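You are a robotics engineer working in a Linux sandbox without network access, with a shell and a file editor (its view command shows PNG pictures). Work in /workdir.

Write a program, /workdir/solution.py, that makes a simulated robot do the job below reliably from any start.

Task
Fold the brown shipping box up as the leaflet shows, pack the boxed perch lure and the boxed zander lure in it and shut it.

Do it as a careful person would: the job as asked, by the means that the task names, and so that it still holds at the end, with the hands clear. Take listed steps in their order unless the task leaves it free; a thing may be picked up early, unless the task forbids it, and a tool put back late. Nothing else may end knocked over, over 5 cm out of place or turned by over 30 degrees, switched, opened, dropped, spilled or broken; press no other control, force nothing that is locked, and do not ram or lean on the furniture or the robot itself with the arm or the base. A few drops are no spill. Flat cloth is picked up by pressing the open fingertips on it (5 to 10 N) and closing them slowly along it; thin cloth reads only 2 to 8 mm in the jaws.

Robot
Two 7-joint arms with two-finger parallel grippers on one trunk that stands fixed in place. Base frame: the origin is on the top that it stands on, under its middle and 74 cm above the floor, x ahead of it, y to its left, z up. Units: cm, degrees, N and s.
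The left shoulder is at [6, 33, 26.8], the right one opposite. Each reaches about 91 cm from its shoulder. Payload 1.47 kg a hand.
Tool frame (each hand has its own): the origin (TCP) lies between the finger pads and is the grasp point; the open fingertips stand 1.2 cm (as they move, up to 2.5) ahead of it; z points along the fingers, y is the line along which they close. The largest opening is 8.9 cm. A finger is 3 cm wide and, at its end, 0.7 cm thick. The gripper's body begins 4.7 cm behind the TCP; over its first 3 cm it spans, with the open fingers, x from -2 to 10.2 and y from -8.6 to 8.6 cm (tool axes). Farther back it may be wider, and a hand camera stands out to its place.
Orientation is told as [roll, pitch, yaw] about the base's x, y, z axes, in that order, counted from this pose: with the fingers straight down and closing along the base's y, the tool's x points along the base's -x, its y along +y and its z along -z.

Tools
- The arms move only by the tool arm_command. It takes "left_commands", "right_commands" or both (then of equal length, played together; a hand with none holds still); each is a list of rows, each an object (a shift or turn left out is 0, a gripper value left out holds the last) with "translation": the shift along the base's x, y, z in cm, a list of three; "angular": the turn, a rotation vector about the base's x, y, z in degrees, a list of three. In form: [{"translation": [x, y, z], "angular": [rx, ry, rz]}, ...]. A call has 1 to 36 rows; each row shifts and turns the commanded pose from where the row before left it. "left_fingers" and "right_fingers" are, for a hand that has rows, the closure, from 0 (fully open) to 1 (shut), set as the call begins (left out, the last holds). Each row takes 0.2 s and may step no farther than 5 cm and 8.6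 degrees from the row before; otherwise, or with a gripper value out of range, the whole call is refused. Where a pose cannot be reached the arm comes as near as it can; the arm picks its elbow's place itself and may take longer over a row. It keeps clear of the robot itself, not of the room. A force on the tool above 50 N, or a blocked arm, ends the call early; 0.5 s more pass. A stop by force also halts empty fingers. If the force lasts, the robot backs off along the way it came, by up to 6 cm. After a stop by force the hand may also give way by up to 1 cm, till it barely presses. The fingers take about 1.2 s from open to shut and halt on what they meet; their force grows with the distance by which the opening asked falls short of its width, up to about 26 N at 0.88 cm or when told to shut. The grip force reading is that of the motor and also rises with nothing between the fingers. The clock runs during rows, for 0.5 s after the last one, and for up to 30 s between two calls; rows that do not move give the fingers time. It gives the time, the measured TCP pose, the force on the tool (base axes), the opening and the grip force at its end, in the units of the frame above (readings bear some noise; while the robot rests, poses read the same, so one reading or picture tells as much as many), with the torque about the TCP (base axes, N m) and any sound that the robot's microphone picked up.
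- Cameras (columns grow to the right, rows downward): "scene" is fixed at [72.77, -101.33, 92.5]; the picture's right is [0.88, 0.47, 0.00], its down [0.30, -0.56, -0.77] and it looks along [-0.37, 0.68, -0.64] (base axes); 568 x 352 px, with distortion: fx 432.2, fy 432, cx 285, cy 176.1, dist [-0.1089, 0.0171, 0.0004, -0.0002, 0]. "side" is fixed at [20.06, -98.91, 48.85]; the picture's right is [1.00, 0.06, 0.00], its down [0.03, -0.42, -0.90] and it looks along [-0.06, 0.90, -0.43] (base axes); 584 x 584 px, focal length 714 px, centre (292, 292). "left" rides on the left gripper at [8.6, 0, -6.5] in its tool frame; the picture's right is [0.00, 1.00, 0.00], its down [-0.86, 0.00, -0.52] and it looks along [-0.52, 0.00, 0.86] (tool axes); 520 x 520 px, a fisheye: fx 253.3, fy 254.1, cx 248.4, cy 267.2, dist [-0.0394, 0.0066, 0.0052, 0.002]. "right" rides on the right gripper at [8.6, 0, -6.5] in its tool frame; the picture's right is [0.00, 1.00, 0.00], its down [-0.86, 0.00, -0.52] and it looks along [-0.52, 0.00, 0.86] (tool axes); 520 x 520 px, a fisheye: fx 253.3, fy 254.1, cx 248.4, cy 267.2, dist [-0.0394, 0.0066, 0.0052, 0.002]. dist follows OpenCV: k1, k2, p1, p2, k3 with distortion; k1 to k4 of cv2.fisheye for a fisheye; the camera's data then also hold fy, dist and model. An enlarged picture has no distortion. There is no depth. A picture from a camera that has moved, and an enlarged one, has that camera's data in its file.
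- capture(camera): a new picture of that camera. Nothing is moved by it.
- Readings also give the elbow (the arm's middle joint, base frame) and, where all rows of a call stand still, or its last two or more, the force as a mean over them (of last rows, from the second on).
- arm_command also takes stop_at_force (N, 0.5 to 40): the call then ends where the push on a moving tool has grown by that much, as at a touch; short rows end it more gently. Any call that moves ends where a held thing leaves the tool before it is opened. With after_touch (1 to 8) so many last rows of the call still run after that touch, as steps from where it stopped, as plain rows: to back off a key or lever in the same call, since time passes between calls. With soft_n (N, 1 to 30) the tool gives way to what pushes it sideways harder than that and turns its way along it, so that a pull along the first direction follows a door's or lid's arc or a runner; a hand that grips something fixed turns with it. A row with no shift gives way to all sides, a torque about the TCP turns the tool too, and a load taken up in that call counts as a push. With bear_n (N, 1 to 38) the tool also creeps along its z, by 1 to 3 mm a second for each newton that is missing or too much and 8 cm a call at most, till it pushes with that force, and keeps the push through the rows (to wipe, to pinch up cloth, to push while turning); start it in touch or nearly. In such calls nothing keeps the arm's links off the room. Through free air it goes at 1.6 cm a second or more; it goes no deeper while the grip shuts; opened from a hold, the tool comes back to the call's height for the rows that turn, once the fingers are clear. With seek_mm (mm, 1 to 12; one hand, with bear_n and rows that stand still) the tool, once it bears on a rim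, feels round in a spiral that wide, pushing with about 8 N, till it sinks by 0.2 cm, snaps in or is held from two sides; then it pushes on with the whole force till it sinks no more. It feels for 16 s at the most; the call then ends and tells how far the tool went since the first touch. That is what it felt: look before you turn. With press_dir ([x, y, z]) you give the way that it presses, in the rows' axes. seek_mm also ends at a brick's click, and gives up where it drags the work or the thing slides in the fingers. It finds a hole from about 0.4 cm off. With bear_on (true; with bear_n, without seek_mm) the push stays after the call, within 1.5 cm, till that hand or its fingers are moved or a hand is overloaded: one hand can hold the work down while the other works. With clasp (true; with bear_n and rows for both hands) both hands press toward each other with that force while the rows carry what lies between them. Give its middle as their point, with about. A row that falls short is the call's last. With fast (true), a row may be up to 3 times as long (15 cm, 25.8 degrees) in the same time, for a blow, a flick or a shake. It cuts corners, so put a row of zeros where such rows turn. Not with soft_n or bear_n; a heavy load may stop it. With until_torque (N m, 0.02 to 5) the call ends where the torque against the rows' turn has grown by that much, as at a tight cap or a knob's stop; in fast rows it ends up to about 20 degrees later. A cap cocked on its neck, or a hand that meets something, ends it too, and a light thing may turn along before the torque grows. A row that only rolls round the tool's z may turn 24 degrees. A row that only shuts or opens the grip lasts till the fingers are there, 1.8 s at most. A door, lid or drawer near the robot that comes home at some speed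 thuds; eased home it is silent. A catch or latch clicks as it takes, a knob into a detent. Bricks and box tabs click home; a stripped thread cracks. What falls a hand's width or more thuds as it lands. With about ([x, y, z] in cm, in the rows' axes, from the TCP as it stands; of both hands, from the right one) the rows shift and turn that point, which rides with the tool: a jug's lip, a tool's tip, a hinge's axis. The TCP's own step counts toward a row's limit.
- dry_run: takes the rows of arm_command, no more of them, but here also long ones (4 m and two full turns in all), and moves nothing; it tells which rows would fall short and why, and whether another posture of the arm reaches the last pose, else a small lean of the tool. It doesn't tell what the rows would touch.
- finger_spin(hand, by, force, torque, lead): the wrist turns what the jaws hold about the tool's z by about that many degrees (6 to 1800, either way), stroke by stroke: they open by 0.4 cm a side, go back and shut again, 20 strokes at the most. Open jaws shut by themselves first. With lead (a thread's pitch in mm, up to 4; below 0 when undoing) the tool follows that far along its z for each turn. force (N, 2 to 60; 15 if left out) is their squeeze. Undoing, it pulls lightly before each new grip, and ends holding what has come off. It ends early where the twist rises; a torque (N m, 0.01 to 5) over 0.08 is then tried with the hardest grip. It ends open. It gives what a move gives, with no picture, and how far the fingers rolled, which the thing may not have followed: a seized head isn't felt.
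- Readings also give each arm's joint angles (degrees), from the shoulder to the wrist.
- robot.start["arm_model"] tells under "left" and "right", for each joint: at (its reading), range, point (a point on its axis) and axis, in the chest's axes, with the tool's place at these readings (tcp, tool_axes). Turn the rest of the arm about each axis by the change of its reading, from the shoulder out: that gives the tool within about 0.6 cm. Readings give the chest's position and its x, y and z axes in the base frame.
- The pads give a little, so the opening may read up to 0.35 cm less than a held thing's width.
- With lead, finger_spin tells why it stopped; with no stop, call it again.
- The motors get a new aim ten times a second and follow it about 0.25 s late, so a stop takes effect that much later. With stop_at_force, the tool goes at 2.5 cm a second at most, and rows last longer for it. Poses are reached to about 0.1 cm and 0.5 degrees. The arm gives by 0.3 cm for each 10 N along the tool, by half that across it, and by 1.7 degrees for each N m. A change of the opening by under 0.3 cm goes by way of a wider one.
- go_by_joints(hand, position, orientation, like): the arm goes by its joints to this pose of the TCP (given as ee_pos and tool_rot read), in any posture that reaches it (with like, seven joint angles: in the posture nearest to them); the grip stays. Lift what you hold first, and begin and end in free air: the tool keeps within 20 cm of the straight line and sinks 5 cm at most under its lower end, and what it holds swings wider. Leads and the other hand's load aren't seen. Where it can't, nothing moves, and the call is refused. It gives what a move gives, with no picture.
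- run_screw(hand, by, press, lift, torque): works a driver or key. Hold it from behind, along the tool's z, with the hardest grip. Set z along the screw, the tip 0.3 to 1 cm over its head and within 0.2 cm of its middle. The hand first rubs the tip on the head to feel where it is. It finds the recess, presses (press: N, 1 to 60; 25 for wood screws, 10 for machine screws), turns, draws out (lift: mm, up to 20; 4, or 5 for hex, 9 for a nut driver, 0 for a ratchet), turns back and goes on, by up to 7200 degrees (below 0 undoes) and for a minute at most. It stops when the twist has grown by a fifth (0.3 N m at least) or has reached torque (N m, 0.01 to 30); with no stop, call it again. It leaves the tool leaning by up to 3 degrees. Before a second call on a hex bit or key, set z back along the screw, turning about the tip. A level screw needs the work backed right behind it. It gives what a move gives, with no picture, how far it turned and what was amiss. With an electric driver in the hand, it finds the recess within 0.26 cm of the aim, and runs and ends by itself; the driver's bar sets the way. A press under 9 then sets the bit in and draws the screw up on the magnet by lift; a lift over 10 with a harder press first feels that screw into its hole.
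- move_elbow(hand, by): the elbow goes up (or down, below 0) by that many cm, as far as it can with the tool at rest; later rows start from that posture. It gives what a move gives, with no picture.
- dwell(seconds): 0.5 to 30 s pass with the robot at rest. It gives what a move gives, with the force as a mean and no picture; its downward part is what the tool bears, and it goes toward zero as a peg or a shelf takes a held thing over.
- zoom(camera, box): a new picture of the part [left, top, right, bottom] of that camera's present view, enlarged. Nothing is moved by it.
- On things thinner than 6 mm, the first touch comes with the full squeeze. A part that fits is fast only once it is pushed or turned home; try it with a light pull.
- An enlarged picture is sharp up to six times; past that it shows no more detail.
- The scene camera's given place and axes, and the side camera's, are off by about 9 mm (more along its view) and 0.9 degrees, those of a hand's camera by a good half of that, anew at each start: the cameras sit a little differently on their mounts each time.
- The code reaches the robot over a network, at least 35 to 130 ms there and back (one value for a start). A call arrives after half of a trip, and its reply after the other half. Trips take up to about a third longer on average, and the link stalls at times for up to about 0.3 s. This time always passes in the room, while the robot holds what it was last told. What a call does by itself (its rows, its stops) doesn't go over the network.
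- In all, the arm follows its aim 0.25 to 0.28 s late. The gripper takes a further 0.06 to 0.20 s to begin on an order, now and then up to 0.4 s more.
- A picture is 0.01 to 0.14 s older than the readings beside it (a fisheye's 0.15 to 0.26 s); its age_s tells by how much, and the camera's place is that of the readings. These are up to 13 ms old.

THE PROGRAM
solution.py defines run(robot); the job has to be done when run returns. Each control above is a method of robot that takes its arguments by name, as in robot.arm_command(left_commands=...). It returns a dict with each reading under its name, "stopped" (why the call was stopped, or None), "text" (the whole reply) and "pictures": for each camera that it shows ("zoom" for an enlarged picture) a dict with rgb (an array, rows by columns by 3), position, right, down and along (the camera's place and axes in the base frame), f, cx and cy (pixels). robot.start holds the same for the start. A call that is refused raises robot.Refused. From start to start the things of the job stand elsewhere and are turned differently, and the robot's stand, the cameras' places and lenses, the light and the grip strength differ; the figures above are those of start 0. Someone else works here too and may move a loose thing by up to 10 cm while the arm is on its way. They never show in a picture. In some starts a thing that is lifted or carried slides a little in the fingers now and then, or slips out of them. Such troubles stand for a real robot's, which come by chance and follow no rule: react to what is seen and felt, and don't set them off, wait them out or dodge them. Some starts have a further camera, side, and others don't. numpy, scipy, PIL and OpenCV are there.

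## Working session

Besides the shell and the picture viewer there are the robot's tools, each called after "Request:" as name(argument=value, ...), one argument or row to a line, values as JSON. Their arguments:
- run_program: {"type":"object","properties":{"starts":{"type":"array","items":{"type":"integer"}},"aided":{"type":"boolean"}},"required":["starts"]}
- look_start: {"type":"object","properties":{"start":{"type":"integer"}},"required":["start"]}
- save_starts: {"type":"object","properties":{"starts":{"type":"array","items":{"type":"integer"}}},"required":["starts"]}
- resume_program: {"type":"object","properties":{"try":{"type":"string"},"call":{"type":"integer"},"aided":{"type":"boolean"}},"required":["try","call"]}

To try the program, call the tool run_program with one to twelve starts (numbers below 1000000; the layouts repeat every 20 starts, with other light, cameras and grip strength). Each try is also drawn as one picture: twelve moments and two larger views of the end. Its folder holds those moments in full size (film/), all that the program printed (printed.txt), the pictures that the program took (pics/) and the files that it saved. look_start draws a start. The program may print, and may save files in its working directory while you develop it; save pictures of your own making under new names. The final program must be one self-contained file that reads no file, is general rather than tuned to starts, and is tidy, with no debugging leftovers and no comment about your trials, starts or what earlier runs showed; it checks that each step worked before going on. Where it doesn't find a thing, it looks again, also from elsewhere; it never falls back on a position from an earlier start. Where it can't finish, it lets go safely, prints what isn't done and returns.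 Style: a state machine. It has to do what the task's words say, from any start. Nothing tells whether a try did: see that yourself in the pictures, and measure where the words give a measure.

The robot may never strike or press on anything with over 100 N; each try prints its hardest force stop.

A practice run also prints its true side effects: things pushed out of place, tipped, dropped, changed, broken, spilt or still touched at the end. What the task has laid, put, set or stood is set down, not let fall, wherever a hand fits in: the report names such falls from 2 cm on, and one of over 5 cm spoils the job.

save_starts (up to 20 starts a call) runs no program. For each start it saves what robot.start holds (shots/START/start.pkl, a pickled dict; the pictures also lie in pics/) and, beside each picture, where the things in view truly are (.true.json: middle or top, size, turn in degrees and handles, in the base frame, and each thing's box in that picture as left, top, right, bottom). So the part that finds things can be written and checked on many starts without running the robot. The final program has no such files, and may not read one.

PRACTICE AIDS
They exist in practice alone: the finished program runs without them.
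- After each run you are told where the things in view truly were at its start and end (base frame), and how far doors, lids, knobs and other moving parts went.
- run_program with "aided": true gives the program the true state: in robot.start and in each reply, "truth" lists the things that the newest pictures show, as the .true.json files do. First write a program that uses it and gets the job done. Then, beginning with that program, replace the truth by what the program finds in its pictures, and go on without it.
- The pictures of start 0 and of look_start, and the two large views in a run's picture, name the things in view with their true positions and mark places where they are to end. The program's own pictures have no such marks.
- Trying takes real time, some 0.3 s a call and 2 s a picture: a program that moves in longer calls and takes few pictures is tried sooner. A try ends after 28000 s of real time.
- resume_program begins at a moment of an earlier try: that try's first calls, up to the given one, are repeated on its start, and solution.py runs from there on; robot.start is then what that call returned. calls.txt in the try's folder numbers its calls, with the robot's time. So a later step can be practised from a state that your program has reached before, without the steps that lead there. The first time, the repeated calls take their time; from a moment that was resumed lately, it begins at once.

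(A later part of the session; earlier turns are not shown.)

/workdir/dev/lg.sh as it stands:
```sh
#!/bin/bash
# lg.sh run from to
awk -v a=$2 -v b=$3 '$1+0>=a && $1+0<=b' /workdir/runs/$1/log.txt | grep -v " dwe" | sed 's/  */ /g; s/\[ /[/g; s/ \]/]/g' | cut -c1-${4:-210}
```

Request:
run_program(
  starts=[29,27,24,26,28,31,32,36],
  aided=true,
)

```text
start 29: the program ran to its end; ended at 1093 s after 544 calls; force stops 0; side effects: none; picture: runs/066_start29/film.png
truly, at the start (base frame, cm): brown shipping box middle [31.9, -8.4, 0.2], turned 126.0 degrees; boxed perch lure middle [30.4, 17.0, 1.9], turned 18.0 degrees; brown shipping box inside top [31.8, -8.5, 0.3], turned 126.0 degrees; boxed zander lure middle [27.8, 25.2, 1.9], turned 18.0 degrees; brown shipping box left front ear middle [46.8, -13.0, 0.2], turned to -0.0 degrees (shut 90.0, open 0.0); brown shipping box left side middle [39.3, -18.5, 0.2], turned to -0.0 degrees (shut 90.0, open 0.0); brown shipping box front wall middle [39.8, -2.6, 0.2], turned to -0.0 degrees (shut 90.0, open 0.0); brown shipping box wall top middle [42.5, -0.6, 0.2], turned to -0.0 degrees (shut 90.0, open 0.0); brown shipping box inner wall middle [45.2, 1.3, 0.2], turned to -0.0 degrees (shut 90.0, open 0.0); order board middle [28.0, 24.5, 0.6], turned 18.0 degrees; boxed roach lure middle [25.1, 33.4, 1.9], turned 18.0 degrees; brown shipping box left back ear middle [31.8, -23.9, 0.2], turned to 0.0 degrees (shut 90.0, open 0.0); brown shipping box back wall middle [24.1, -14.1, 0.2], turned to -0.0 degrees (shut 90.0, open 0.0); brown shipping box right front ear middle [32.1, 7.1, 0.2], turned to -0.0 degrees (shut 90.0, open 0.0); brown shipping box right side middle [24.6,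 1.7, 0.2], turned to -0.0 degrees (shut 90.0, open 0.0); brown shipping box left lid wing middle [23.0, -28.8, 0.2], turned to 0.0 degrees (shut 90.0, open 0.0)
truly, at the end (base frame, cm): brown shipping box middle [38.9, -8.5, 0.2], turned 176.0 degrees; boxed perch lure middle [39.1, -6.8, 1.3], turned -4.0 degrees; brown shipping box inside top [38.9, -8.7, 0.3], turned 176.0 degrees; boxed zander lure middle [38.5, -11.8, 2.2], turned -4.0 degrees; brown shipping box wall top middle [39.3, -2.2, 6.3], turned to 84.5 degrees (shut 90.0, open 0.0); brown shipping box lid flap middle [39.2, -3.0, 3.8], turned to 88.4 degrees (shut 90.0, open 0.0); brown shipping box lid middle [38.8, -9.2, 6.3], turned to 91.4 degrees (shut 90.0, open 0.0); brown shipping box inner wall middle [39.3, -2.5, 3.3], turned to 94.8 degrees (shut 90.0, open 0.0); brown shipping box front wall middle [39.3, -1.8, 3.2], turned to 89.6 degrees (shut 90.0, open 0.0); brown shipping box left front ear middle [45.8, -2.6, 3.2], turned to 89.6 degrees (shut 90.0, open 0.0); brown shipping box right front ear middle [32.8, -1.7, 3.2], turned to 89.6 degrees (shut 90.0, open 0.0); brown shipping box back wall middle [38.4, -15.2, 3.2], turned to 87.9 degrees (shut 90.0, open 0.0); brown shipping box left back ear middle [44.9, -15.3, 3.2], turned to 89.5 degrees (shut 90.0, open 0.0); brown shipping box right back ear middle [32.0, -14.4, 3.2], turned to 89.5 degrees (shut 90.0, open 0.0); brown shipping box right lid wing middle [30.0, -8.3, 4.1], turned to 92.4 degrees (shut 90.0, open 0.0); brown shipping box left lid wing middle [47.8, -9.5, 4.1], turned to 89.7 degrees (shut 90.0, open 0.0)
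truly, parts that move: brown shipping box left front ear turns from 90 (shut) to 0 (open) degrees: -0 at the start, -42.6 to 150.2 on the way, 89.6 at the end; brown shipping box left side turns from 90 (shut) to 0 (open) degrees: -0 at the start, -0 to 150.7 on the way, 89.7 at the end; brown shipping box front wall turns from 90 (shut) to 0 (open) degrees: -0 at the start, -0.1 to 90.5 on the way, 89.6 at the end; brown shipping box wall top turns from 90 (shut) to 0 (open) degrees: -0 at the start, -0 to 98.1 on the way, 84.5 at the end; brown shipping box inner wall turns from 90 (shut) to 0 (open) degrees: -0 at the start, -0 to 109.1 on the way, 94.8 at the end; brown shipping box left back ear turns from 90 (shut) to 0 (open) degrees: 0 at the start, -42.5 to 149.9 on the way, 89.5 at the end; brown shipping box back wall turns from 90 (shut) to 0 (open) degrees: -0 at the start, -0.8 to 90.4 on the way, 87.9 at the end; brown shipping box right front ear turns from 90 (shut) to 0 (open) degrees: -0 at the start, -42.5 to 150.9 on the way, 89.6 at the end
243     measure fw 49/50 wt 48/57 iw 51/25 lead 51 OFF
475 Setback: the right arm cannot go there.
541 The box is folded, packed and shut.

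start 27: the program ran to its end; ended at 1151 s after 559 calls; force stops 0; side effects: none; picture: runs/066_start27/film.png
truly, at the start (base frame, cm): brown shipping box middle [20.7, -6.1, 0.2], turned 74.0 degrees; boxed perch lure middle [19.2, 26.2, 1.9], turned -93.0 degrees; brown shipping box inside top [20.5, -6.1, 0.3], turned 74.0 degrees; boxed zander lure middle [27.8, 25.8, 1.9], turned -93.0 degrees; brown shipping box inner wall middle [36.4, -10.8, 0.2], turned to -0.0 degrees (shut 90.0, open 0.0); boxed roach lure middle [36.4, 25.4, 1.9], turned -93.0 degrees; brown shipping box wall top middle [33.2, -9.8, 0.2], turned to -0.0 degrees (shut 90.0, open 0.0); brown shipping box right front ear middle [33.1, 3.2, 0.2], turned to -0.0 degrees (shut 90.0, open 0.0); brown shipping box front wall middle [30.0, -8.9, 0.2], turned to -0.0 degrees (shut 90.0, open 0.0); order board middle [27.0, 25.8, 0.6], turned -93.0 degrees; brown shipping box right side middle [24.2, 5.8, 0.2], turned to -0.0 degrees (shut 90.0, open 0.0); brown shipping box left front ear middle [26.0, -20.7, 0.2], turned to -0.0 degrees (shut 90.0, open 0.0); brown shipping box left side middle [17.1, -18.1, 0.2], turned to -0.0 degrees (shut 90.0, open 0.0)
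truly, at the end (base frame, cm): brown shipping box middle [33.2, -8.9, 0.2], turned 174.0 degrees; boxed perch lure middle [33.6, -6.8, 1.3], turned -6.0 degrees; brown shipping box inside top [33.2, -9.0, 0.3], turned 174.0 degrees; boxed zander lure middle [32.8, -12.5, 1.3], turned 175.0 degrees; brown shipping box wall top middle [33.8, -2.5, 6.3], turned to 81.5 degrees (shut 90.0, open 0.0); brown shipping box lid middle [33.2, -9.6, 6.3], turned to 91.3 degrees (shut 90.0, open 0.0); brown shipping box lid flap middle [33.8, -3.4, 3.8], turned to 88.5 degrees (shut 90.0, open 0.0); brown shipping box inner wall middle [33.8, -2.9, 3.3], turned to 97.8 degrees (shut 90.0, open 0.0); brown shipping box front wall middle [33.9, -2.2, 3.2], turned to 89.6 degrees (shut 90.0, open 0.0); brown shipping box back wall middle [32.6, -15.6, 3.2], turned to 87.9 degrees (shut 90.0, open 0.0); brown shipping box left front ear middle [40.3, -3.2, 3.2], turned to 89.6 degrees (shut 90.0, open 0.0); brown shipping box right front ear middle [27.4, -1.9, 3.2], turned to 89.6 degrees (shut 90.0, open 0.0); brown shipping box left back ear middle [39.0, -15.8, 3.2], turned to 89.5 degrees (shut 90.0, open 0.0); brown shipping box right back ear middle [26.1, -14.5, 3.2], turned to 89.5 degrees (shut 90.0, open 0.0); brown shipping box left lid wing middle [42.1, -10.1, 4.1], turned to 90.6 degrees (shut 90.0, open 0.0); brown shipping box right lid wing middle [24.4, -8.4, 4.1], turned to 92.5 degrees (shut 90.0, open 0.0)
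truly, parts that move: brown shipping box inner wall turns from 90 (shut) to 0 (open) degrees: -0 at the start, -0 to 109.4 on the way, 97.8 at the end; brown shipping box wall top turns from 90 (shut) to 0 (open) degrees: -0 at the start, -0 to 98.1 on the way, 81.5 at the end; brown shipping box right front ear turns from 90 (shut) to 0 (open) degrees: -0 at the start, -48.8 to 152.8 on the way, 89.6 at the end; brown shipping box front wall turns from 90 (shut) to 0 (open) degrees: -0 at the start, -0 to 90.4 on the way, 89.6 at the end; brown shipping box right side turns from 90 (shut) to 0 (open) degrees: -0 at the start, -0 to 152.2 on the way, 89.3 at the end; brown shipping box left front ear turns from 90 (shut) to 0 (open) degrees: -0 at the start, -58.5 to 150.7 on the way, 89.6 at the end; brown shipping box left side turns from 90 (shut) to 0 (open) degrees: -0 at the start, -0 to 155.1 on the way, 90 at the end; brown shipping box right back ear turns from 90 (shut) to 0 (open) degrees: 0 at the start, -48.8 to 151.9 on the way, 89.5 at the end
243     measure fw 49/50 wt 48/57 iw 48/25 lead 57 OFF
556 The box is folded, packed and shut.

start 24: the program ran to its end; ended at 1071 s after 540 calls; force stops 0; side effects: none; picture: runs/066_start24/film.png
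truly, at the start (base frame, cm): brown shipping box middle [28.8, -12.2, 0.2], turned 89.0 degrees; boxed perch lure middle [20.7, 21.9, 1.9], turned -90.0 degrees; brown shipping box inside top [28.6, -12.2, 0.3], turned 89.0 degrees; boxed zander lure middle [29.3, 22.0, 1.9], turned -90.0 degrees; boxed roach lure middle [37.9, 22.0, 1.9], turned -90.0 degrees; brown shipping box front wall middle [38.5, -12.3, 0.2], turned to -0.0 degrees (shut 90.0, open 0.0); brown shipping box wall top middle [41.9, -12.3, 0.2], turned to -0.0 degrees (shut 90.0, open 0.0); order board middle [28.5, 22.0, 0.6], turned -90.0 degrees; brown shipping box inner wall middle [45.2, -12.4, 0.2], turned to -0.0 degrees (shut 90.0, open 0.0); brown shipping box right front ear middle [38.1, 0.1, 0.2], turned to -0.0 degrees (shut 90.0, open 0.0); brown shipping box right side middle [28.9, 0.2, 0.2], turned to -0.0 degrees (shut 90.0, open 0.0); brown shipping box left front ear middle [37.9, -24.8, 0.2], turned to -0.0 degrees (shut 90.0, open 0.0); brown shipping box left side middle [28.6, -24.7, 0.2], turned to -0.0 degrees (shut 90.0, open 0.0); brown shipping box back wall middle [19.0, -12.1, 0.2], turned to -0.0 degrees (shut 90.0, open 0.0); brown shipping box right back ear middle [19.6, 0.3, 0.2], turned to 0.0 degrees (shut 90.0, open 0.0); brown shipping box left back ear middle [19.4, -24.6, 0.2], turned to 0.0 degrees (shut 90.0, open 0.0)
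truly, at the end (base frame, cm): brown shipping box middle [32.9, -5.6, 0.2], turned -171.0 degrees; boxed perch lure middle [32.7, -3.6, 1.3], turned -171.0 degrees; brown shipping box inside top [33.0, -5.7, 0.3], turned -171.0 degrees; boxed zander lure middle [33.5, -8.9, 1.3], turned -171.0 degrees; brown shipping box wall top middle [31.9, 0.7, 6.3], turned to 81.7 degrees (shut 90.0, open 0.0); brown shipping box lid middle [33.1, -6.3, 6.3], turned to 91.2 degrees (shut 90.0, open 0.0); brown shipping box lid flap middle [32.0, -0.1, 3.8], turned to 88.6 degrees (shut 90.0, open 0.0); brown shipping box inner wall middle [32.0, 0.3, 3.3], turned to 97.6 degrees (shut 90.0, open 0.0); brown shipping box front wall middle [31.9, 1.0, 3.2], turned to 89.6 degrees (shut 90.0, open 0.0); brown shipping box back wall middle [34.0, -12.2, 3.2], turned to 87.9 degrees (shut 90.0, open 0.0); brown shipping box right front ear middle [25.5, -0.3, 3.2], turned to 89.6 degrees (shut 90.0, open 0.0); brown shipping box left back ear middle [40.3, -10.8, 3.2], turned to 89.5 degrees (shut 90.0, open 0.0); brown shipping box right back ear middle [27.6, -12.9, 3.2], turned to 89.5 degrees (shut 90.0, open 0.0); brown shipping box left lid wing middle [41.8, -4.5, 4.1], turned to 90.9 degrees (shut 90.0, open 0.0); brown shipping box right lid wing middle [24.2, -7.3, 4.1], turned to 92.1 degrees (shut 90.0, open 0.0); brown shipping box left side middle [42.2, -4.0, 3.2], turned to 89.9 degrees (shut 90.0, open 0.0)
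truly, parts that move: brown shipping box front wall turns from 90 (shut) to 0 (open) degrees: -0 at the start, -0 to 90.4 on the way, 89.6 at the end; brown shipping box wall top turns from 90 (shut) to 0 (open) degrees: -0 at the start, -0 to 97.9 on the way, 81.7 at the end; brown shipping box inner wall turns from 90 (shut) to 0 (open) degrees: -0 at the start, -0 to 109.1 on the way, 97.6 at the end; brown shipping box right front ear turns from 90 (shut) to 0 (open) degrees: -0 at the start, -46.8 to 152.1 on the way, 89.6 at the end; brown shipping box right side turns from 90 (shut) to 0 (open) degrees: -0 at the start, -0 to 151.7 on the way, 89.2 at the end; brown shipping box left front ear turns from 90 (shut) to 0 (open) degrees: -0 at the start, -53 to 150.9 on the way, 89.6 at the end; brown shipping box left side turns from 90 (shut) to 0 (open) degrees: -0 at the start, -0 to 153.4 on the way, 89.9 at the end; brown shipping box back wall turns from 90 (shut) to 0 (open) degrees: -0 at the start, -0.4 to 90.4 on the way, 87.9 at the end
240     measure fw 49/50 wt 48/57 iw 49/24 lead 41 OFF
537 The box is folded, packed and shut.

start 26: the program ran to its end; ended at 1085 s after 539 calls; force stops 0; side effects: none; picture: runs/066_start26/film.png
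truly, at the start (base frame, cm): brown shipping box middle [21.8, -6.3, 0.2], turned 74.0 degrees; boxed perch lure middle [36.9, 29.0, 1.9], turned 91.0 degrees; brown shipping box inside top [21.7, -6.2, 0.3], turned 74.0 degrees; boxed zander lure middle [28.3, 28.9, 1.9], turned 91.0 degrees; order board middle [29.1, 28.9, 0.6], turned 91.0 degrees; boxed roach lure middle [19.7, 28.7, 1.9], turned 91.0 degrees; brown shipping box right front ear middle [34.2, 3.1, 0.2], turned to -0.0 degrees (shut 90.0, open 0.0); brown shipping box inner wall middle [37.6, -10.9, 0.2], turned to -0.0 degrees (shut 90.0, open 0.0); brown shipping box wall top middle [34.4, -10.0, 0.2], turned to -0.0 degrees (shut 90.0, open 0.0); brown shipping box front wall middle [31.2, -9.0, 0.2], turned to -0.0 degrees (shut 90.0, open 0.0); brown shipping box right side middle [25.4, 5.7, 0.2], turned to -0.0 degrees (shut 90.0, open 0.0); brown shipping box right back ear middle [16.5, 8.3, 0.2], turned to 0.0 degrees (shut 90.0, open 0.0)
truly, at the end (base frame, cm): brown shipping box middle [33.1, -8.8, 0.2], turned 174.0 degrees; boxed perch lure middle [33.3, -6.8, 1.3], turned 173.0 degrees; brown shipping box inside top [33.1, -9.0, 0.3], turned 174.0 degrees; boxed zander lure middle [32.7, -12.4, 1.3], turned -7.0 degrees; brown shipping box wall top middle [33.8, -2.5, 6.3], turned to 84.2 degrees (shut 90.0, open 0.0); brown shipping box lid middle [33.0, -9.5, 6.3], turned to 91.5 degrees (shut 90.0, open 0.0); brown shipping box lid flap middle [33.7, -3.3, 3.8], turned to 88.3 degrees (shut 90.0, open 0.0); brown shipping box inner wall middle [33.8, -2.9, 3.3], turned to 95.1 degrees (shut 90.0, open 0.0); brown shipping box front wall middle [33.9, -2.2, 3.2], turned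 to 89.6 degrees (shut 90.0, open 0.0); brown shipping box left front ear middle [40.3, -3.2, 3.2], turned to 89.6 degrees (shut 90.0, open 0.0); brown shipping box back wall middle [32.4, -15.5, 3.2], turned to 87.9 degrees (shut 90.0, open 0.0); brown shipping box left back ear middle [38.8, -15.8, 3.2], turned to 89.5 degrees (shut 90.0, open 0.0); brown shipping box left lid wing middle [42.0, -10.2, 4.1], turned to 90.3 degrees (shut 90.0, open 0.0); brown shipping box right lid wing middle [24.2, -8.2, 4.1], turned to 91.6 degrees (shut 90.0, open 0.0); brown shipping box left side middle [42.5, -9.9, 3.2], turned to 89.5 degrees (shut 90.0, open 0.0); brown shipping box right side middle [23.7, -7.7, 3.2], turned to 89.5 degrees (shut 90.0, open 0.0)
truly, parts that move: brown shipping box right front ear turns from 90 (shut) to 0 (open) degrees: -0 at the start, -51.8 to 153.3 on the way, 89.6 at the end; brown shipping box inner wall turns from 90 (shut) to 0 (open) degrees: -0 at the start, -0 to 109.5 on the way, 95.1 at the end; brown shipping box wall top turns from 90 (shut) to 0 (open) degrees: -0 at the start, -0 to 97.8 on the way, 84.2 at the end; brown shipping box front wall turns from 90 (shut) to 0 (open) degrees: -0 at the start, -0 to 90.4 on the way, 89.6 at the end; brown shipping box right side turns from 90 (shut) to 0 (open) degrees: -0 at the start, -0 to 153.1 on the way, 89.5 at the end; brown shipping box right back ear turns from 90 (shut) to 0 (open) degrees: 0 at the start, -51.8 to 148.2 on the way, 89.5 at the end; brown shipping box right lid wing turns from 90 (shut) to 0 (open) degrees: 0 at the start, 0 to 159.1 on the way, 91.6 at the end; brown shipping box back wall turns from 90 (shut) to 0 (open) degrees: -0 at the start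, -0.4 to 90.5 on the way, 87.9 at the end
245     measure fw 49/50 wt 48/57 iw 48/24 lead 57 OFF
536 The box is folded, packed and shut.

start 28: the program ran to its end; ended at 1147 s after 584 calls; force stops 0; side effects: none; picture: runs/066_start28/film.png
truly, at the start (base frame, cm): brown shipping box middle [17.3, -6.4, 0.2], turned 176.0 degrees; boxed perch lure middle [24.4, 31.3, 1.9], turned 8.0 degrees; brown shipping box inside top [17.3, -6.6, 0.3], turned 176.0 degrees; boxed zander lure middle [23.2, 39.8, 1.9], turned 8.0 degrees; brown shipping box left front ear middle [30.4, 1.9, 0.2], turned to -0.0 degrees (shut 90.0, open 0.0); brown shipping box left side middle [29.8, -7.3, 0.2], turned to -0.0 degrees (shut 90.0, open 0.0); boxed roach lure middle [21.9, 48.3, 1.9], turned 8.0 degrees; order board middle [23.3, 39.0, 0.6], turned 8.0 degrees; brown shipping box inner wall middle [18.5, 10.0, 0.2], turned to 0.0 degrees (shut 90.0, open 0.0); brown shipping box wall top middle [18.3, 6.7, 0.2], turned to 0.0 degrees (shut 90.0, open 0.0); brown shipping box front wall middle [18.0, 3.3, 0.2], turned to -0.0 degrees (shut 90.0, open 0.0); brown shipping box left back ear middle [29.1, -16.6, 0.2], turned to 0.0 degrees (shut 90.0, open 0.0)
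truly, at the end (base frame, cm): brown shipping box middle [26.8, -8.5, 0.2], turned -174.0 degrees; boxed perch lure middle [26.6, -7.0, 1.3], turned 6.0 degrees; brown shipping box inside top [26.8, -8.7, 0.3], turned -174.0 degrees; boxed zander lure middle [27.2, -11.7, 2.3], turned -174.0 degrees; brown shipping box wall top middle [26.1, -2.2, 6.3], turned to 84.1 degrees (shut 90.0, open 0.0); brown shipping box lid middle [26.8, -9.2, 6.3], turned to 91.4 degrees (shut 90.0, open 0.0); brown shipping box lid flap middle [26.2, -3.0, 3.8], turned to 88.4 degrees (shut 90.0, open 0.0); brown shipping box inner wall middle [26.2, -2.6, 3.3], turned to 95.2 degrees (shut 90.0, open 0.0); brown shipping box front wall middle [26.1, -1.9, 3.2], turned to 89.6 degrees (shut 90.0, open 0.0); brown shipping box left front ear middle [32.5, -1.6, 3.2], turned to 89.6 degrees (shut 90.0, open 0.0); brown shipping box back wall middle [27.4, -15.3, 3.2], turned to 87.9 degrees (shut 90.0, open 0.0); brown shipping box right front ear middle [19.7, -2.9, 3.2], turned to 89.6 degrees (shut 90.0, open 0.0); brown shipping box left back ear middle [33.8, -14.2, 3.2], turned to 89.5 degrees (shut 90.0, open 0.0); brown shipping box right back ear middle [21.0, -15.5, 3.2], turned to 89.5 degrees (shut 90.0, open 0.0); brown shipping box left lid wing middle [35.7, -8.0, 4.1], turned to 90.0 degrees (shut 90.0, open 0.0); brown shipping box right lid wing middle [17.9, -9.8, 4.1], turned to 91.3 degrees (shut 90.0, open 0.0)
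truly, parts that move: brown shipping box left front ear turns from 90 (shut) to 0 (open) degrees: -0 at the start, -40.5 to 151 on the way, 89.6 at the end; brown shipping box left side turns from 90 (shut) to 0 (open) degrees: -0 at the start, -0 to 150.3 on the way, 89.7 at the end; brown shipping box inner wall turns from 90 (shut) to 0 (open) degrees: 0 at the start, 0 to 109.2 on the way, 95.2 at the end; brown shipping box wall top turns from 90 (shut) to 0 (open) degrees: 0 at the start, 0 to 98.1 on the way, 84.1 at the end; brown shipping box front wall turns from 90 (shut) to 0 (open) degrees: -0 at the start, -0.1 to 90.5 on the way, 89.6 at the end; brown shipping box left back ear turns from 90 (shut) to 0 (open) degrees: 0 at the start, -40.4 to 152.7 on the way, 89.5 at the end; brown shipping box right front ear turns from 90 (shut) to 0 (open) degrees: -0 at the start, -45.1 to 150.9 on the way, 89.6 at the end; brown shipping box back wall turns from 90 (shut) to 0 (open) degrees: -0 at the start, -0.6 to 90.4 on the way, 87.9 at the end
258     measure fw 49/50 wt 48/57 iw 47/24 lead 47 OFF
581 The box is folded, packed and shut.

start 31: the program ran to its end; ended at 1132 s after 554 calls; force stops 0; side effects: none; picture: runs/066_start31/film.png
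truly, at the start (base frame, cm): brown shipping box middle [27.8, 0.0, 0.2], turned 109.0 degrees; boxed perch lure middle [22.9, 25.6, 1.9], turned -13.0 degrees; brown shipping box inside top [27.7, -0.1, 0.3], turned 109.0 degrees; boxed zander lure middle [24.9, 33.9, 1.9], turned -13.0 degrees; boxed roach lure middle [26.9, 42.3, 1.9], turned -13.0 degrees; brown shipping box inner wall middle [43.4, 5.4, 0.2], turned to -0.0 degrees (shut 90.0, open 0.0); brown shipping box wall top middle [40.2, 4.3, 0.2], turned to -0.0 degrees (shut 90.0, open 0.0); brown shipping box front wall middle [37.0, 3.2, 0.2], turned to -0.0 degrees (shut 90.0, open 0.0); brown shipping box left front ear middle [40.7, -8.7, 0.2], turned to -0.0 degrees (shut 90.0, open 0.0); order board middle [24.7, 33.1, 0.6], turned -13.0 degrees; brown shipping box left side middle [31.9, -11.8, 0.2], turned to -0.0 degrees (shut 90.0, open 0.0); brown shipping box right front ear middle [32.5, 14.8, 0.2], turned to -0.0 degrees (shut 90.0, open 0.0); brown shipping box right side middle [23.7, 11.8, 0.2], turned to -0.0 degrees (shut 90.0, open 0.0); brown shipping box left back ear middle [23.1, -14.8, 0.2], turned to 0.0 degrees (shut 90.0, open 0.0); brown shipping box back wall middle [18.6, -3.2, 0.2], turned to -0.0 degrees (shut 90.0, open 0.0)
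truly, at the end (base frame, cm): brown shipping box middle [42.0, -6.1, 0.2], turned -11.0 degrees; boxed perch lure middle [41.7, -7.9, 1.3], turned -11.0 degrees; brown shipping box inside top [42.0, -5.9, 0.3], turned -11.0 degrees; boxed zander lure middle [42.7, -2.7, 1.3], turned -11.0 degrees; brown shipping box wall top middle [40.8, -12.3, 6.3], turned to 82.7 degrees (shut 90.0, open 0.0); brown shipping box lid flap middle [40.9, -11.5, 3.8], turned to 88.6 degrees (shut 90.0, open 0.0); brown shipping box lid middle [42.1, -5.4, 6.3], turned to 91.2 degrees (shut 90.0, open 0.0); brown shipping box inner wall middle [40.9, -11.9, 3.3], turned to 96.6 degrees (shut 90.0, open 0.0); brown shipping box front wall middle [40.7, -12.6, 3.2], turned to 89.6 degrees (shut 90.0, open 0.0); brown shipping box right front ear middle [47.2, -13.5, 3.2], turned to 89.6 degrees (shut 90.0, open 0.0); brown shipping box left front ear middle [34.4, -11.1, 3.2], turned to 89.6 degrees (shut 90.0, open 0.0); brown shipping box back wall middle [43.3, 0.6, 3.2], turned to 87.9 degrees (shut 90.0, open 0.0); brown shipping box left back ear middle [36.8, 1.4, 3.2], turned to 89.5 degrees (shut 90.0, open 0.0); brown shipping box right back ear middle [49.6, -1.1, 3.2], turned to 89.5 degrees (shut 90.0, open 0.0); brown shipping box right lid wing middle [50.8, -7.4, 4.1], turned to 91.6 degrees (shut 90.0, open 0.0); brown shipping box left lid wing middle [33.3, -4.0, 4.1], turned to 90.0 degrees (shut 90.0, open 0.0)
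truly, parts that move: brown shipping box inner wall turns from 90 (shut) to 0 (open) degrees: -0 at the start, -0 to 109.6 on the way, 96.6 at the end; brown shipping box wall top turns from 90 (shut) to 0 (open) degrees: -0 at the start, -0 to 98.2 on the way, 82.7 at the end; brown shipping box front wall turns from 90 (shut) to 0 (open) degrees: -0 at the start, -0.1 to 90.4 on the way, 89.6 at the end; brown shipping box left front ear turns from 90 (shut) to 0 (open) degrees: -0 at the start, -52.4 to 152.4 on the way, 89.6 at the end; brown shipping box left side turns from 90 (shut) to 0 (open) degrees: -0 at the start, -0 to 153.3 on the way, 89.6 at the end; brown shipping box right front ear turns from 90 (shut) to 0 (open) degrees: -0 at the start, -36.7 to 154.1 on the way, 89.6 at the end; brown shipping box right side turns from 90 (shut) to 0 (open) degrees: -0 at the start, -0 to 149.2 on the way, 89.2 at the end; brown shipping box left back ear turns from 90 (shut) to 0 (open) degrees: 0 at the start, -52.4 to 148.2 on the way, 89.5 at the end
259     measure fw 51/51 wt 48/57 iw 33/24 lead 75 OFF
551 The box is folded, packed and shut.

start 32: the program ran to its end; ended at 1031 s after 510 calls; force stops 0; side effects: none; picture: runs/066_start32/film.png
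truly, at the start (base frame, cm): brown shipping box middle [24.4, -8.3, 0.2], turned 58.0 degrees; boxed perch lure middle [36.8, 33.8, 1.9], turned 154.0 degrees; brown shipping box inside top [24.2, -8.2, 0.3], turned 58.0 degrees; boxed zander lure middle [33.0, 26.1, 1.9], turned 154.0 degrees; brown shipping box right front ear middle [38.8, -2.5, 0.2], turned to -0.0 degrees (shut 90.0, open 0.0); brown shipping box front wall middle [32.7, -13.4, 0.2], turned to -0.0 degrees (shut 90.0, open 0.0); brown shipping box wall top middle [35.5, -15.1, 0.2], turned to -0.0 degrees (shut 90.0, open 0.0); brown shipping box inner wall middle [38.4, -16.9, 0.2], turned to -0.0 degrees (shut 90.0, open 0.0); brown shipping box right side middle [30.9, 2.3, 0.2], turned to -0.0 degrees (shut 90.0, open 0.0); order board middle [33.4, 26.8, 0.6], turned 154.0 degrees; boxed roach lure middle [29.2, 18.3, 1.9], turned 154.0 degrees; brown shipping box right back ear middle [23.0, 7.2, 0.2], turned to 0.0 degrees (shut 90.0, open 0.0); brown shipping box left front ear middle [25.8, -23.7, 0.2], turned to -0.0 degrees (shut 90.0, open 0.0); brown shipping box back wall middle [16.1, -3.2, 0.2], turned to -0.0 degrees (shut 90.0, open 0.0); brown shipping box left side middle [17.8, -18.9, 0.2], turned to -0.0 degrees (shut 90.0, open 0.0); brown shipping box left back ear middle [10.0, -14.0, 0.2], turned to 0.0 degrees (shut 90.0, open 0.0)
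truly, at the end (base frame, cm): brown shipping box middle [30.0, -8.6, 0.2], turned 178.0 degrees; boxed perch lure middle [30.1, -6.8, 1.3], turned -2.0 degrees; brown shipping box inside top [30.0, -8.8, 0.3], turned 178.0 degrees; boxed zander lure middle [30.0, -12.2, 1.3], turned -1.0 degrees; brown shipping box wall top middle [30.2, -2.3, 6.3], turned to 81.6 degrees (shut 90.0, open 0.0); brown shipping box lid middle [30.0, -9.4, 6.3], turned to 91.4 degrees (shut 90.0, open 0.0); brown shipping box lid flap middle [30.2, -3.1, 3.8], turned to 88.4 degrees (shut 90.0, open 0.0); brown shipping box inner wall middle [30.2, -2.7, 3.3], turned to 97.7 degrees (shut 90.0, open 0.0); brown shipping box front wall middle [30.2, -2.0, 3.2], turned to 89.6 degrees (shut 90.0, open 0.0); brown shipping box left front ear middle [36.7, -2.5, 3.2], turned to 89.6 degrees (shut 90.0, open 0.0); brown shipping box back wall middle [29.8, -15.4, 3.2], turned to 87.9 degrees (shut 90.0, open 0.0); brown shipping box right front ear middle [23.7, -2.1, 3.2], turned to 89.6 degrees (shut 90.0, open 0.0); brown shipping box left back ear middle [36.3, -15.1, 3.2], turned to 89.6 degrees (shut 90.0, open 0.0); brown shipping box left lid wing middle [38.9, -9.3, 4.1], turned to 90.4 degrees (shut 90.0, open 0.0); brown shipping box left side middle [39.5, -8.9, 3.2], turned to 89.2 degrees (shut 90.0, open 0.0); brown shipping box right side middle [20.6, -8.4, 3.2], turned to 89.4 degrees (shut 90.0, open 0.0)
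truly, parts that move: brown shipping box right front ear turns from 90 (shut) to 0 (open) degrees: -0 at the start, -46.3 to 154.5 on the way, 89.6 at the end; brown shipping box front wall turns from 90 (shut) to 0 (open) degrees: -0 at the start, -0.1 to 90.5 on the way, 89.6 at the end; brown shipping box wall top turns from 90 (shut) to 0 (open) degrees: -0 at the start, -0 to 98.3 on the way, 81.6 at the end; brown shipping box inner wall turns from 90 (shut) to 0 (open) degrees: -0 at the start, -0 to 109.5 on the way, 97.7 at the end; brown shipping box right side turns from 90 (shut) to 0 (open) degrees: -0 at the start, -0 to 151.6 on the way, 89.4 at the end; brown shipping box right back ear turns from 90 (shut) to 0 (open) degrees: 0 at the start, -46.3 to 150.4 on the way, 89.5 at the end; brown shipping box left front ear turns from 90 (shut) to 0 (open) degrees: -0 at the start, -27.9 to 152.8 on the way, 89.6 at the end; brown shipping box back wall turns from 90 (shut) to 0 (open) degrees: -0 at the start, -1 to 90.4 on the way, 87.9 at the end
228     measure fw 51/51 wt 48/57 iw 48/24 lead 41 OFF
507 The box is folded, packed and shut.

start 36: the program ran to its end; ended at 447 s after 230 calls; force stops 6, the hardest at 65 N; side effects: none; picture: runs/066_start36/film.png
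truly, at the start (base frame, cm): brown shipping box middle [16.7, -14.1, 0.2], turned -20.0 degrees; boxed perch lure middle [8.6, -69.3, 1.9], turned -14.0 degrees; brown shipping box inside top [16.7, -14.0, 0.3], turned -20.0 degrees; boxed zander lure middle [10.6, -61.0, 1.9], turned -14.0 degrees; shipping box leaflet middle [51.6, -13.6, 13.3], turned -86.0 degrees; brown shipping box right lid wing middle [33.9, 0.1, 0.2], turned to 0.0 degrees (shut 90.0, open 0.0); order board middle [10.5, -61.7, 0.6], turned -14.0 degrees; boxed roach lure middle [12.7, -52.6, 1.9], turned -14.0 degrees; brown shipping box right back ear middle [31.6, -9.8, 0.2], turned to 0.0 degrees (shut 90.0, open 0.0); brown shipping box lid middle [23.3, 3.6, 0.2], turned to -0.0 degrees (shut 90.0, open 0.0); brown shipping box lid flap middle [26.3, 11.8, 0.2], turned to -0.0 degrees (shut 90.0, open 0.0); brown shipping box right side middle [28.4, -18.4, 0.2], turned to -0.0 degrees (shut 90.0, open 0.0); brown shipping box back wall middle [20.1, -5.0, 0.2], turned to -0.0 degrees (shut 90.0, open 0.0); brown shipping box right front ear middle [25.1, -27.1, 0.2], turned to -0.0 degrees (shut 90.0, open 0.0); brown shipping box left lid wing middle [12.9, 7.8, 0.2], turned to 0.0 degrees (shut 90.0, open 0.0); brown shipping box inner wall middle [11.0, -29.5, 0.2], turned to 0.0 degrees (shut 90.0, open 0.0)
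truly, at the end (base frame, cm): brown shipping box middle [24.3, 6.3, 0.2], turned 169.0 degrees; boxed perch lure middle [8.6, -69.3, 1.9], turned -14.0 degrees; brown shipping box inside top [24.2, 6.2, 0.3], turned 169.0 degrees; boxed zander lure middle [10.6, -61.0, 1.9], turned -14.0 degrees; brown shipping box left side middle [33.6, 4.6, 3.2], turned to 87.7 degrees (shut 90.0, open 0.0); brown shipping box left back ear middle [29.5, -1.3, 3.3], turned to 86.3 degrees (shut 90.0, open 0.0); brown shipping box left front ear middle [31.9, 11.5, 3.3], turned to 87.2 degrees (shut 90.0, open 0.0); brown shipping box back wall middle [22.5, -3.2, 0.2], turned to -0.0 degrees (shut 90.0, open 0.0); brown shipping box front wall middle [26.1, 15.9, 0.2], turned to -0.0 degrees (shut 90.0, open 0.0); brown shipping box right front ear middle [18.8, 14.0, 3.5], turned to 86.7 degrees (shut 90.0, open 0.0); brown shipping box wall top middle [26.7, 19.2, 0.2], turned to 1.1 degrees (shut 90.0, open 0.0); brown shipping box right side middle [14.7, 8.1, 3.2], turned to 84.2 degrees (shut 90.0, open 0.0); brown shipping box inner wall middle [27.3, 22.5, 0.2], turned to 0.0 degrees (shut 90.0, open 0.0); brown shipping box left lid wing middle [31.7, -14.6, 0.2], turned to 0.2 degrees (shut 90.0, open 0.0); brown shipping box right back ear middle [12.4, -0.8, 3.1], turned to -11.8 degrees (shut 90.0, open 0.0); shipping box leaflet middle [51.6, -13.6, 13.3], turned -86.0 degrees
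truly, parts that move: brown shipping box right lid wing turns from 90 (shut) to 0 (open) degrees: 0 at the start, 0 to 0.3 on the way, 0.3 at the end; brown shipping box right back ear turns from 90 (shut) to 0 (open) degrees: 0 at the start, -27.9 to 0 on the way, -11.8 at the end; brown shipping box lid turns from 90 (shut) to 0 (open) degrees: -0 at the start, -0.1 to 0.2 on the way, 0 at the end; brown shipping box lid flap turns from 90 (shut) to 0 (open) degrees: -0 at the start, -0 to -0 on the way, 0 at the end; brown shipping box right side turns from 90 (shut) to 0 (open) degrees: -0 at the start, -0 to 147.1 on the way, 84.2 at the end; brown shipping box back wall turns from 90 (shut) to 0 (open) degrees: -0 at the start, -0.4 to 0.1 on the way, -0 at the end; brown shipping box right front ear turns from 90 (shut) to 0 (open) degrees: -0 at the start, -27.9 to 151.1 on the way, 86.7 at the end; brown shipping box left lid wing turns from 90 (shut) to 0 (open) degrees: 0 at the start, 0 to 0.2 on the way, 0.2 at the end
186 Setback: the right arm ran into something.
197 Setback: the right arm ran into something.
205 Setback: the right arm ran into something.
214 Setback: the right arm ran into something.
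222 Setback: the right arm ran into something.
227 Cannot go on: there is no place for the box where the arms can do the next step.
227 Not done: fold the right back ear in; roll the front wall over; lock the front wall; crease the right wing; crease the left wing;
```

```bash
cd /workdir/dev; ./lg.sh 066_start36 176 228 420
```

```text
176 370 arm l tip[-3.1 -10.7 0.6] F[6.5 -1.6 22.8] o0.0 r* tip[-13.4 -0.2 3.9] F[0.3 -0.7 0.9] o0.0 
177 372 arm l tip[-3.1 -10.7 0.6] F[6. -0.7 22.2] o0.0 r* tip[-10.9 -0.2 4.] F[-3.8 -0.3 0.1] o0.0 
178 374 arm l tip[-3.1 -10.7 0.6] F[5.6 -0. 22.1] o0.0 r* tip[-13.8 -0.1 11.9] F[1.3 0.2 0.1] o0.0 
179 376 arm bear_n=5 l* tip[-3. -10.7 0.6] F[1.9 0.1 5.2] o0.0 
180 377 arm l* tip[-2.9 -13.5 11.7] F[0.8 0.8 -0.1] o0.0 
183 378 look21 [24.3 6.3 169.] lbe=86 lfe=87 ls=88 rbe=-12 rfe=87 rs=84 
183 378 track box moved [0.1 -0.1 0.] error [-0. 0. 0.3] -0.0 quality 0.91 191 
183 378 measure lbe 92/86 lead 21
183 378 PLAY slide_box left !. at [24.2 6.3 529.1] score 2.7 cpu 37
184 388 go_ r* tip[-36.5 -17.1 41.9] F[0.3 1.1 0.] o0.0 q[52 24 -26 77 -112 -16 44] dq3 
185 389 go_ r* tip[-43.8 -11.5 53.] F[-0.5 0.5 -1.3] o0.0 q[45 19 -21 78 -99 -1 43] dq38 stops so far: 1, the hardest at 50 N stopped (right hand): the force on the tool passed its limit at 50 N (the readings are from after the stop); the commanded pose is now the measured on 
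186 390 go_ r* tip[-36.4 -17.3 42.] F[0.3 -0.7 0.4] o0.0 q[52 24 -26 79 -108 -16 39] dq4 
186 390 Setback: the right arm ran into something.
188 392 arm l* tip[-2.9 -13.5 14.6] F[-0.4 1. 0.] o0.0 
191 393 look22 [24.3 6.3 169.] lbe=86 lfe=87 ls=88 rbe=-12 rfe=87 rs=84 
191 393 track box moved [0.1 -0.1 0.1] error [-0. -0.1 0.2] -0.0 quality 0.88 129 
191 393 PLAY slide_box left !. at [24.3 6.2 529.2] score 3.0 cpu 41
192 398 go_ l* tip[-20.3 -7.2 20.5] F[0.4 0.5 0.4] o0.0 q[39 -20 -7 148 -16 25 74] dq1 
193 400 go_ l* tip[-11.1 20.9 16.2] F[-0.9 -0.8 0.2] o0.0 q[91 8 -43 137 -70 -19 77] dq5 
194 402 go_ l* tip[1.1 13. 7.2] F[0.5 -0.8 0.4] o0.0 q[122 27 -77 138 -103 -42 86] dq2 
195 403 go_ l* tip[9.4 0. 12.1] F[0. -0.6 -0.1] o0.0 q[150 50 -108 142 -129 -69 88] dq2 
196 405 go_ r* tip[-44.4 -8.5 52.2] F[0.4 0.2 1.1] o0.0 q[40 14 -16 84 -92 2 39] dq52 stops so far: 2, the hardest at 56 N stopped (right hand): the force on the tool passed its limit at 56 N (the readings are from after the stop); the commanded pose is now the measured on 
197 406 go_ r* tip[-36.3 -17.2 42.] F[-0.5 1.2 0.4] o0.0 q[52 24 -26 79 -108 -15 39] dq0 
197 406 Setback: the right arm ran into something.
199 408 arm l* tip[9.5 -0. 14.6] F[-0.9 0.6 -0.3] o0.0 
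202 409 look23 [24.3 6.3 169.] lbe=86 lfe=87 ls=88 rbe=-12 rfe=87 rs=84 
202 409 track box moved [0.1 -0.3 0.1] error [0.1 -0.3 0.3] -0.0 quality 0.87 127 
202 409 PLAY slide_box left !. at [24.4 6. 529.3] score 4.5 cpu 44
203 413 go_ l* tip[9.4 0. 12.1] F[-0.7 0.4 -0.6] o0.0 q[148 50 -107 141 -128 -70 88] dq2 
204 414 go_ r* tip[-45.7 -2.8 51.9] F[3.7 3.1 0.3] o0.0 q[38 8 -14 92 -84 7 62] dq35 stops so far: 3, the hardest at 65 N stopped (right hand): the force on the tool passed its limit at 65 N (the readings are from after the stop); the commanded pose is now the measured on 
205 416 go_ r* tip[-36.2 -17.4 41.9] F[0.6 0.1 0.] o0.0 q[53 24 -28 78 -107 -17 40] dq1 
205 416 Setback: the right arm ran into something.
207 418 arm l* tip[9.5 -0. 14.6] F[0.1 -0.2 0.7] o0.0 
210 419 look24 [24.3 6.3 169.] lbe=86 lfe=87 ls=88 rbe=-12 rfe=87 rs=84 
210 419 track box moved [-0. -0. 0.] error [0. -0.3 0.3] -0.0 quality 0.86 129 
210 419 PLAY slide_box left .. at [24.3 6. 529.3] score 5.8 cpu 48
211 425 go_ l* tip[-7.1 12.5 7.6] F[0.6 -0.4 0.8] o0.0 q[105 17 -64 144 -82 -28 105] dq5 
212 428 go_ l* tip[-9.4 0. 12.1] F[0.2 -0.8 -0.4] o0.0 q[45 -7 1 139 0 48 126] dq1 
213 429 go_ r* tip[-46.4 0.9 54.7] F[0. -0.6 1.1] o0.0 q[37 4 -12 94 -71 17 39] dq21 stops so far: 4, the hardest at 65 N stopped (right hand): the force on the tool passed its limit at 50 N (the readings are from after the stop); the commanded pose is now the measured on 
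214 431 go_ r* tip[-36.3 -17.5 41.8] F[-1.1 0.1 -0.1] o0.0 q[53 24 -27 78 -108 -16 40] dq1 
214 431 Setback: the right arm ran into something.
216 433 arm l* tip[-9.4 0. 14.6] F[-0.1 0.8 -0.2] o0.0 
219 434 look25 [24.3 6.3 169.] lbe=86 lfe=87 ls=88 rbe=-12 rfe=87 rs=84 
219 434 track box moved [0.1 0.2 -0.] error [0.1 -0.1 0.3] -0.0 quality 0.84 151 
219 434 PLAY slide_box left .. at [24.4 6.2 529.3] score 4.5 cpu 52
220 439 go_ l* tip[-9.4 -0. 12.1] F[0.1 0.2 0.] o0.0 q[45 -7 1 139 0 48 125] dq1 
221 440 go_ r* tip[-46.9 4.8 50.9] F[10.2 -4.3 0.1] o0.0 q[32 2 -12 101 -71 12 48] dq22 stops so far: 5, the hardest at 65 N stopped (right hand): the force on the tool passed its limit at 53 N (the readings are from after the stop); the commanded pose is now the measured on 
222 441 go_ r* tip[-46.8 3.7 51.2] F[1. -0.8 0.4] o0.0 q[32 2 -12 100 -73 10 47] dq35 stops so far: 6, the hardest at 65 N stopped (right hand): the force on the tool passed its limit at 50 N (the readings are from after the stop); the commanded pose is now the measured on 
222 441 Setback: the right arm ran into something.
224 443 arm l* tip[-9.5 -0. 14.6] F[0.4 0.6 0.2] o0.0 
227 444 look26 [24.3 6.3 169.] lbe=86 lfe=87 ls=88 rbe=-12 rfe=87 rs=84 
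227 444 track box moved [-0. 0. -0.] error [0.1 -0. 0.3] 0.0 quality 0.86 157 
227 444 Cannot go on: there is no place for the box where the arms can do the next step.
227 444 Not done: fold the right back ear in; roll the front wall over; lock the front wall; crease the right wing; crease the left wing; crease the flap; raise the back wall; pack the perch lure; pack the zander lure; shut the lid.
```

```bash
cd /workdir/dev; for r in 066_start28 066_start29; do n=$(grep "PLAY put_case pack the zander" ../runs/$r/log.txt | tail -1 | awk '{print $1}'); ./lg.sh $r $((n-12)) $((n+24)) 200; echo; done
```

```text
510 1015 look59 [33.3 -17.8 166.] bw=41 flap=77 fw=90 iw=95 lbe=88 lfe=90 ls=90 lw=90 rbe=88 rfe=90 rs=90 rw=92 wt=84 p[33.6, -16.4, 1.3]-14 z[30.0, 4.1, 1.0]-180
510 1015 track zander moved [0. -0.1 -0.2] error [-0.1 -0.1 -0.2] 0.3 quality 0.95 96 
510 1015 PLAY pick_case pack the zander lure [] left .. at [29.9 4. 179.8] score 8.3 cpu 81
511 1018 go_ l* tip[-15.5 14.3 12.8] F[-0.7 -0.3 0.3] o5.6 q[80 18 -43 130 -66 -14 -63] dq0 
512 1020 go_ l* tip[0. -0. 9.7] F[0.5 0.4 0.] o5.6 q[50 -9 1 145 0 43 -130] dq1 
513 1022 arm l* tip[0. -0. 10.] F[-0.1 -0. 0.2] o6.8 
517 1023 look60 [33.3 -17.8 166.] bw=41 flap=77 fw=90 iw=95 lbe=88 lfe=90 ls=90 lw=90 rbe=88 rfe=90 rs=90 rw=92 wt=84 p[33.6, -16.4, 1.3]-14 z[30.0, 4.1, 1.0]-180
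517 1023 track zander moved [-0. 0. 0.2] error [-0.1 -0. 0.] 0.3 quality 0.94 85 
518 1024 arm l* tip[0. -0. 10.] F[0.2 0.4 -0.1] o6.8 
519 1028 arm stop_at_force=6 l* tip[0. -0.1 0.9] F[0.6 0.2 0.5] o6.8 
520 1030 arm l* tip[0.1 -0.1 0.6] F[-0.3 -0.5 0.5] o4.8 
521 1032 arm l* tip[-0. -0. 6.5] F[0.5 0.5 0.3] o4.8 
521 1032 PLAY put_case pack the zander lure [0] left .. at [33.4 -18. 525.8] score 8.6 cpu 81
522 1035 go_ r* tip[-0.5 15.4 53.2] F[0. 0.2 0.2] o8.9 q[-18 -29 9 88 5 121 56] dq1 
523 1036 go_ l* tip[1.2 -3.4 10.7] F[-0.5 -0.5 -0.5] o4.8 q[57 20 4 107 -1 52 -128] dq4 
524 1038 go_ l* tip[0. 2.7 9.6] F[-0. 0.1 0.4] o4.8 q[64 31 -1 93 0 56 -131] dq1 
528 1039 look61 [33.3 -17.8 166.] bw=41 flap=77 fw=90 iw=95 lbe=88 lfe=90 ls=90 lw=90 rbe=88 rfe=90 rs=90 rw=92 wt=84 p[33.6, -16.4, 1.3]-14 z[32.9, -20.7, 9.6]166
528 1039 track box moved [-0.1 0.1 0.2] error [-0. -0.2 0.1] -0.0 quality 0.89 234 
530 1040 look62 [33.3 -17.8 166.] bw=41 flap=77 fw=90 iw=95 lbe=88 lfe=90 ls=90 lw=90 rbe=88 rfe=90 rs=90 rw=92 wt=84 p[33.6, -16.4, 1.3]-14 z[32.9, -20.7, 9.6]166
531 1041 arm l* tip[0.2 2.7 9.6] F[-0.4 -0.3 -0.2] o4.8 
532 1042 arm l* tip[0.2 2.8 8.8] F[0.5 0.6 -0.1] o4.8 
533 1044 arm stop_at_force=6 l* tip[0.1 2.9 5.2] F[-1.3 -0.5 -1.] o4.8 
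534 1049 arm stop_at_force=2 l* tip[0.2 2.9 2.7] F[0.6 -0.8 0.5] o4.8 (touch)
535 1050 arm l* tip[0.2 2.9 2.7] F[-0.1 -0.3 -0.4] o5.6 
536 1052 arm l* tip[0.2 3.7 5.6] F[-0.4 1. -0.6] o5.6 
537 1054 arm l* tip[-0.1 3.1 14.5] F[0. -0.1 -0.1] o5.6 
540 1055 look63 [33.3 -17.8 166.] bw=41 flap=77 fw=90 iw=95 lbe=88 lfe=90 ls=90 lw=90 rbe=88 rfe=90 rs=90 rw=92 wt=84 p[33.6, -16.3, 1.3]-14 z[32.6, -20.9, 2.3]166
540 1055 PLAY slide_box left .. at [33.3 -18. 526.] score 9.5 cpu 85
541 1059 arm l* tip[-0.2 3.1 14.3] F[0.5 -0.9 -0.3] o3.6 
542 1060 go_ l* tip[0.1 -6.4 12.1] F[-0.3 -0.4 -1.6] o3.6 q[55 17 2 109 0 54 -136] dq2 

486 984 look58 [38.9 -8.8 176.] bw=40 flap=77 fw=90 iw=95 lbe=86 lfe=90 ls=90 lw=90 lid=-5 rbe=88 rfe=90 rs=90 rw=93 wt=84 p[39.1, -7.2, 1.3]-4 z[27.8, 25.2, 1.9]18
486 984 track zander moved [0. 0. -0.] error [-0. 0.1 0.1] -0.0 quality 0.66 96 
486 984 PLAY pick_case pack the zander lure [] right .. at [27.8 25.3 18.1] score 8.0 cpu 69
487 987 arm r* tip[-1.8 -1. 20.5] F[0.2 -0.8 0.7] o6.8 
488 989 go_ r* tip[-0.7 -3.3 11.9] F[0. -0.3 0.] o6.8 q[74 33 -5 84 -3 69 -104] dq0 
489 992 go_ r* tip[-0.1 0. 10.] F[0.2 0.6 -0.1] o6.8 q[86 37 -23 85 16 62 42] dq3 
493 994 look59 [38.9 -8.8 176.] bw=40 flap=77 fw=90 iw=95 lbe=86 lfe=90 ls=90 lw=90 lid=-5 rbe=88 rfe=90 rs=90 rw=93 wt=84 p[39.1, -7.2, 1.3]-4 z[27.8, 25.2, 1.9]18
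493 994 track zander moved [0.1 -0.1 0.1] error [0.1 0. 0.2] -0.0 quality 0.74 59 
494 995 arm r* tip[0.1 -0.1 10.] F[0.6 -0.8 0.2] o6.8 
495 999 arm stop_at_force=6 r* tip[0.2 -0.1 1.] F[-0.2 0.4 0.] o6.8 
496 1001 arm r* tip[0.2 -0.1 0.6] F[-0.3 -0.7 0.6] o4.8 
497 1003 arm r* tip[0.1 -0.1 6.6] F[-0.4 -0.3 0.1] o4.8 
497 1003 PLAY put_case pack the zander lure [1] right .. at [38.8 -8.7 176.9] score 9.1 cpu 70
498 1005 go_ r* tip[0. 2.7 9.6] F[0.8 -0.5 -0.2] o4.8 q[41 -5 -8 142 -1 43 38] dq8 
502 1006 look60 [38.9 -8.8 176.] bw=40 flap=77 fw=90 iw=95 lbe=86 lfe=90 ls=90 lw=90 lid=-5 rbe=88 rfe=90 rs=90 rw=93 wt=84 p[39.1, -7.2, 1.3]-4 z[38.4, -11.4, 10.0]-3
502 1006 track box moved [0.3 -0. -0.8] error [0.1 0.1 0.1] -0.0 quality 0.79 221 
504 1008 look61 [38.9 -8.8 176.] bw=40 flap=77 fw=90 iw=95 lbe=86 lfe=90 ls=90 lw=90 lid=-5 rbe=88 rfe=90 rs=90 rw=93 wt=84 p[39.1, -7.2, 1.3]-4 z[38.4, -11.4, 10.0]-3
505 1009 arm r* tip[-0.2 2.7 9.6] F[-1.2 0. 0.2] o4.8 
506 1010 arm r* tip[-0.1 3. 8.7] F[0.1 -1.2 -0.2] o4.8 
507 1012 arm stop_at_force=6 r* tip[-0.2 3. 5.1] F[-0.7 0.3 -1.] o4.8 
508 1018 arm stop_at_force=2 r* tip[-0.1 3.3 2.4] F[0.9 1.5 0.] o4.8 (touch)
509 1019 arm r* tip[-0.1 3.3 2.5] F[-0.1 -0.8 -0.3] o5.6 
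510 1021 arm r* tip[-0.1 4.1 5.3] F[-0.7 0.4 -0.1] o5.6 
511 1022 arm r* tip[-0.1 3.3 14.6] F[-0.3 0.5 -0.7] o5.6 DEV7 q[36 -11 -3 140 -1 52 37] mutual38.5 
514 1024 look62 [38.9 -8.8 176.] bw=40 flap=77 fw=90 iw=95 lbe=86 lfe=90 ls=90 lw=90 lid=-5 rbe=88 rfe=90 rs=90 rw=93 wt=84 p[39.1, -7.2, 1.3]-4 z[38.5, -12.1, 2.2]-4
514 1024 PLAY shut_lid shut the lid [0] right .. at [38.9 -8.7 176.4] score 7.9 cpu 70
515 1027 arm l* tip[11.5 -41.1 51.9] F[0. -0.5 -0.8] o3.0 r* tip[0. 3.3 14.3] F[-0.1 0.7 0.2] o0.0 
516 1029 go_ r* tip[-4.3 23.4 21.1] F[0.2 1. 0.6] o0.0 q[-6 -17 -4 133 16 71 46] dq0 
517 1030 go_ r* tip[0.1 28.8 17.9] F[0. -0.3 0.] o0.0 q[-34 -12 -2 140 35 80 43] dq2 
518 1032 go_ l* tip[-0. -9.9 11.3] F[0.4 0.2 0.9] o3.0 q[31 -1 5 139 40 34 91] dq5 
```

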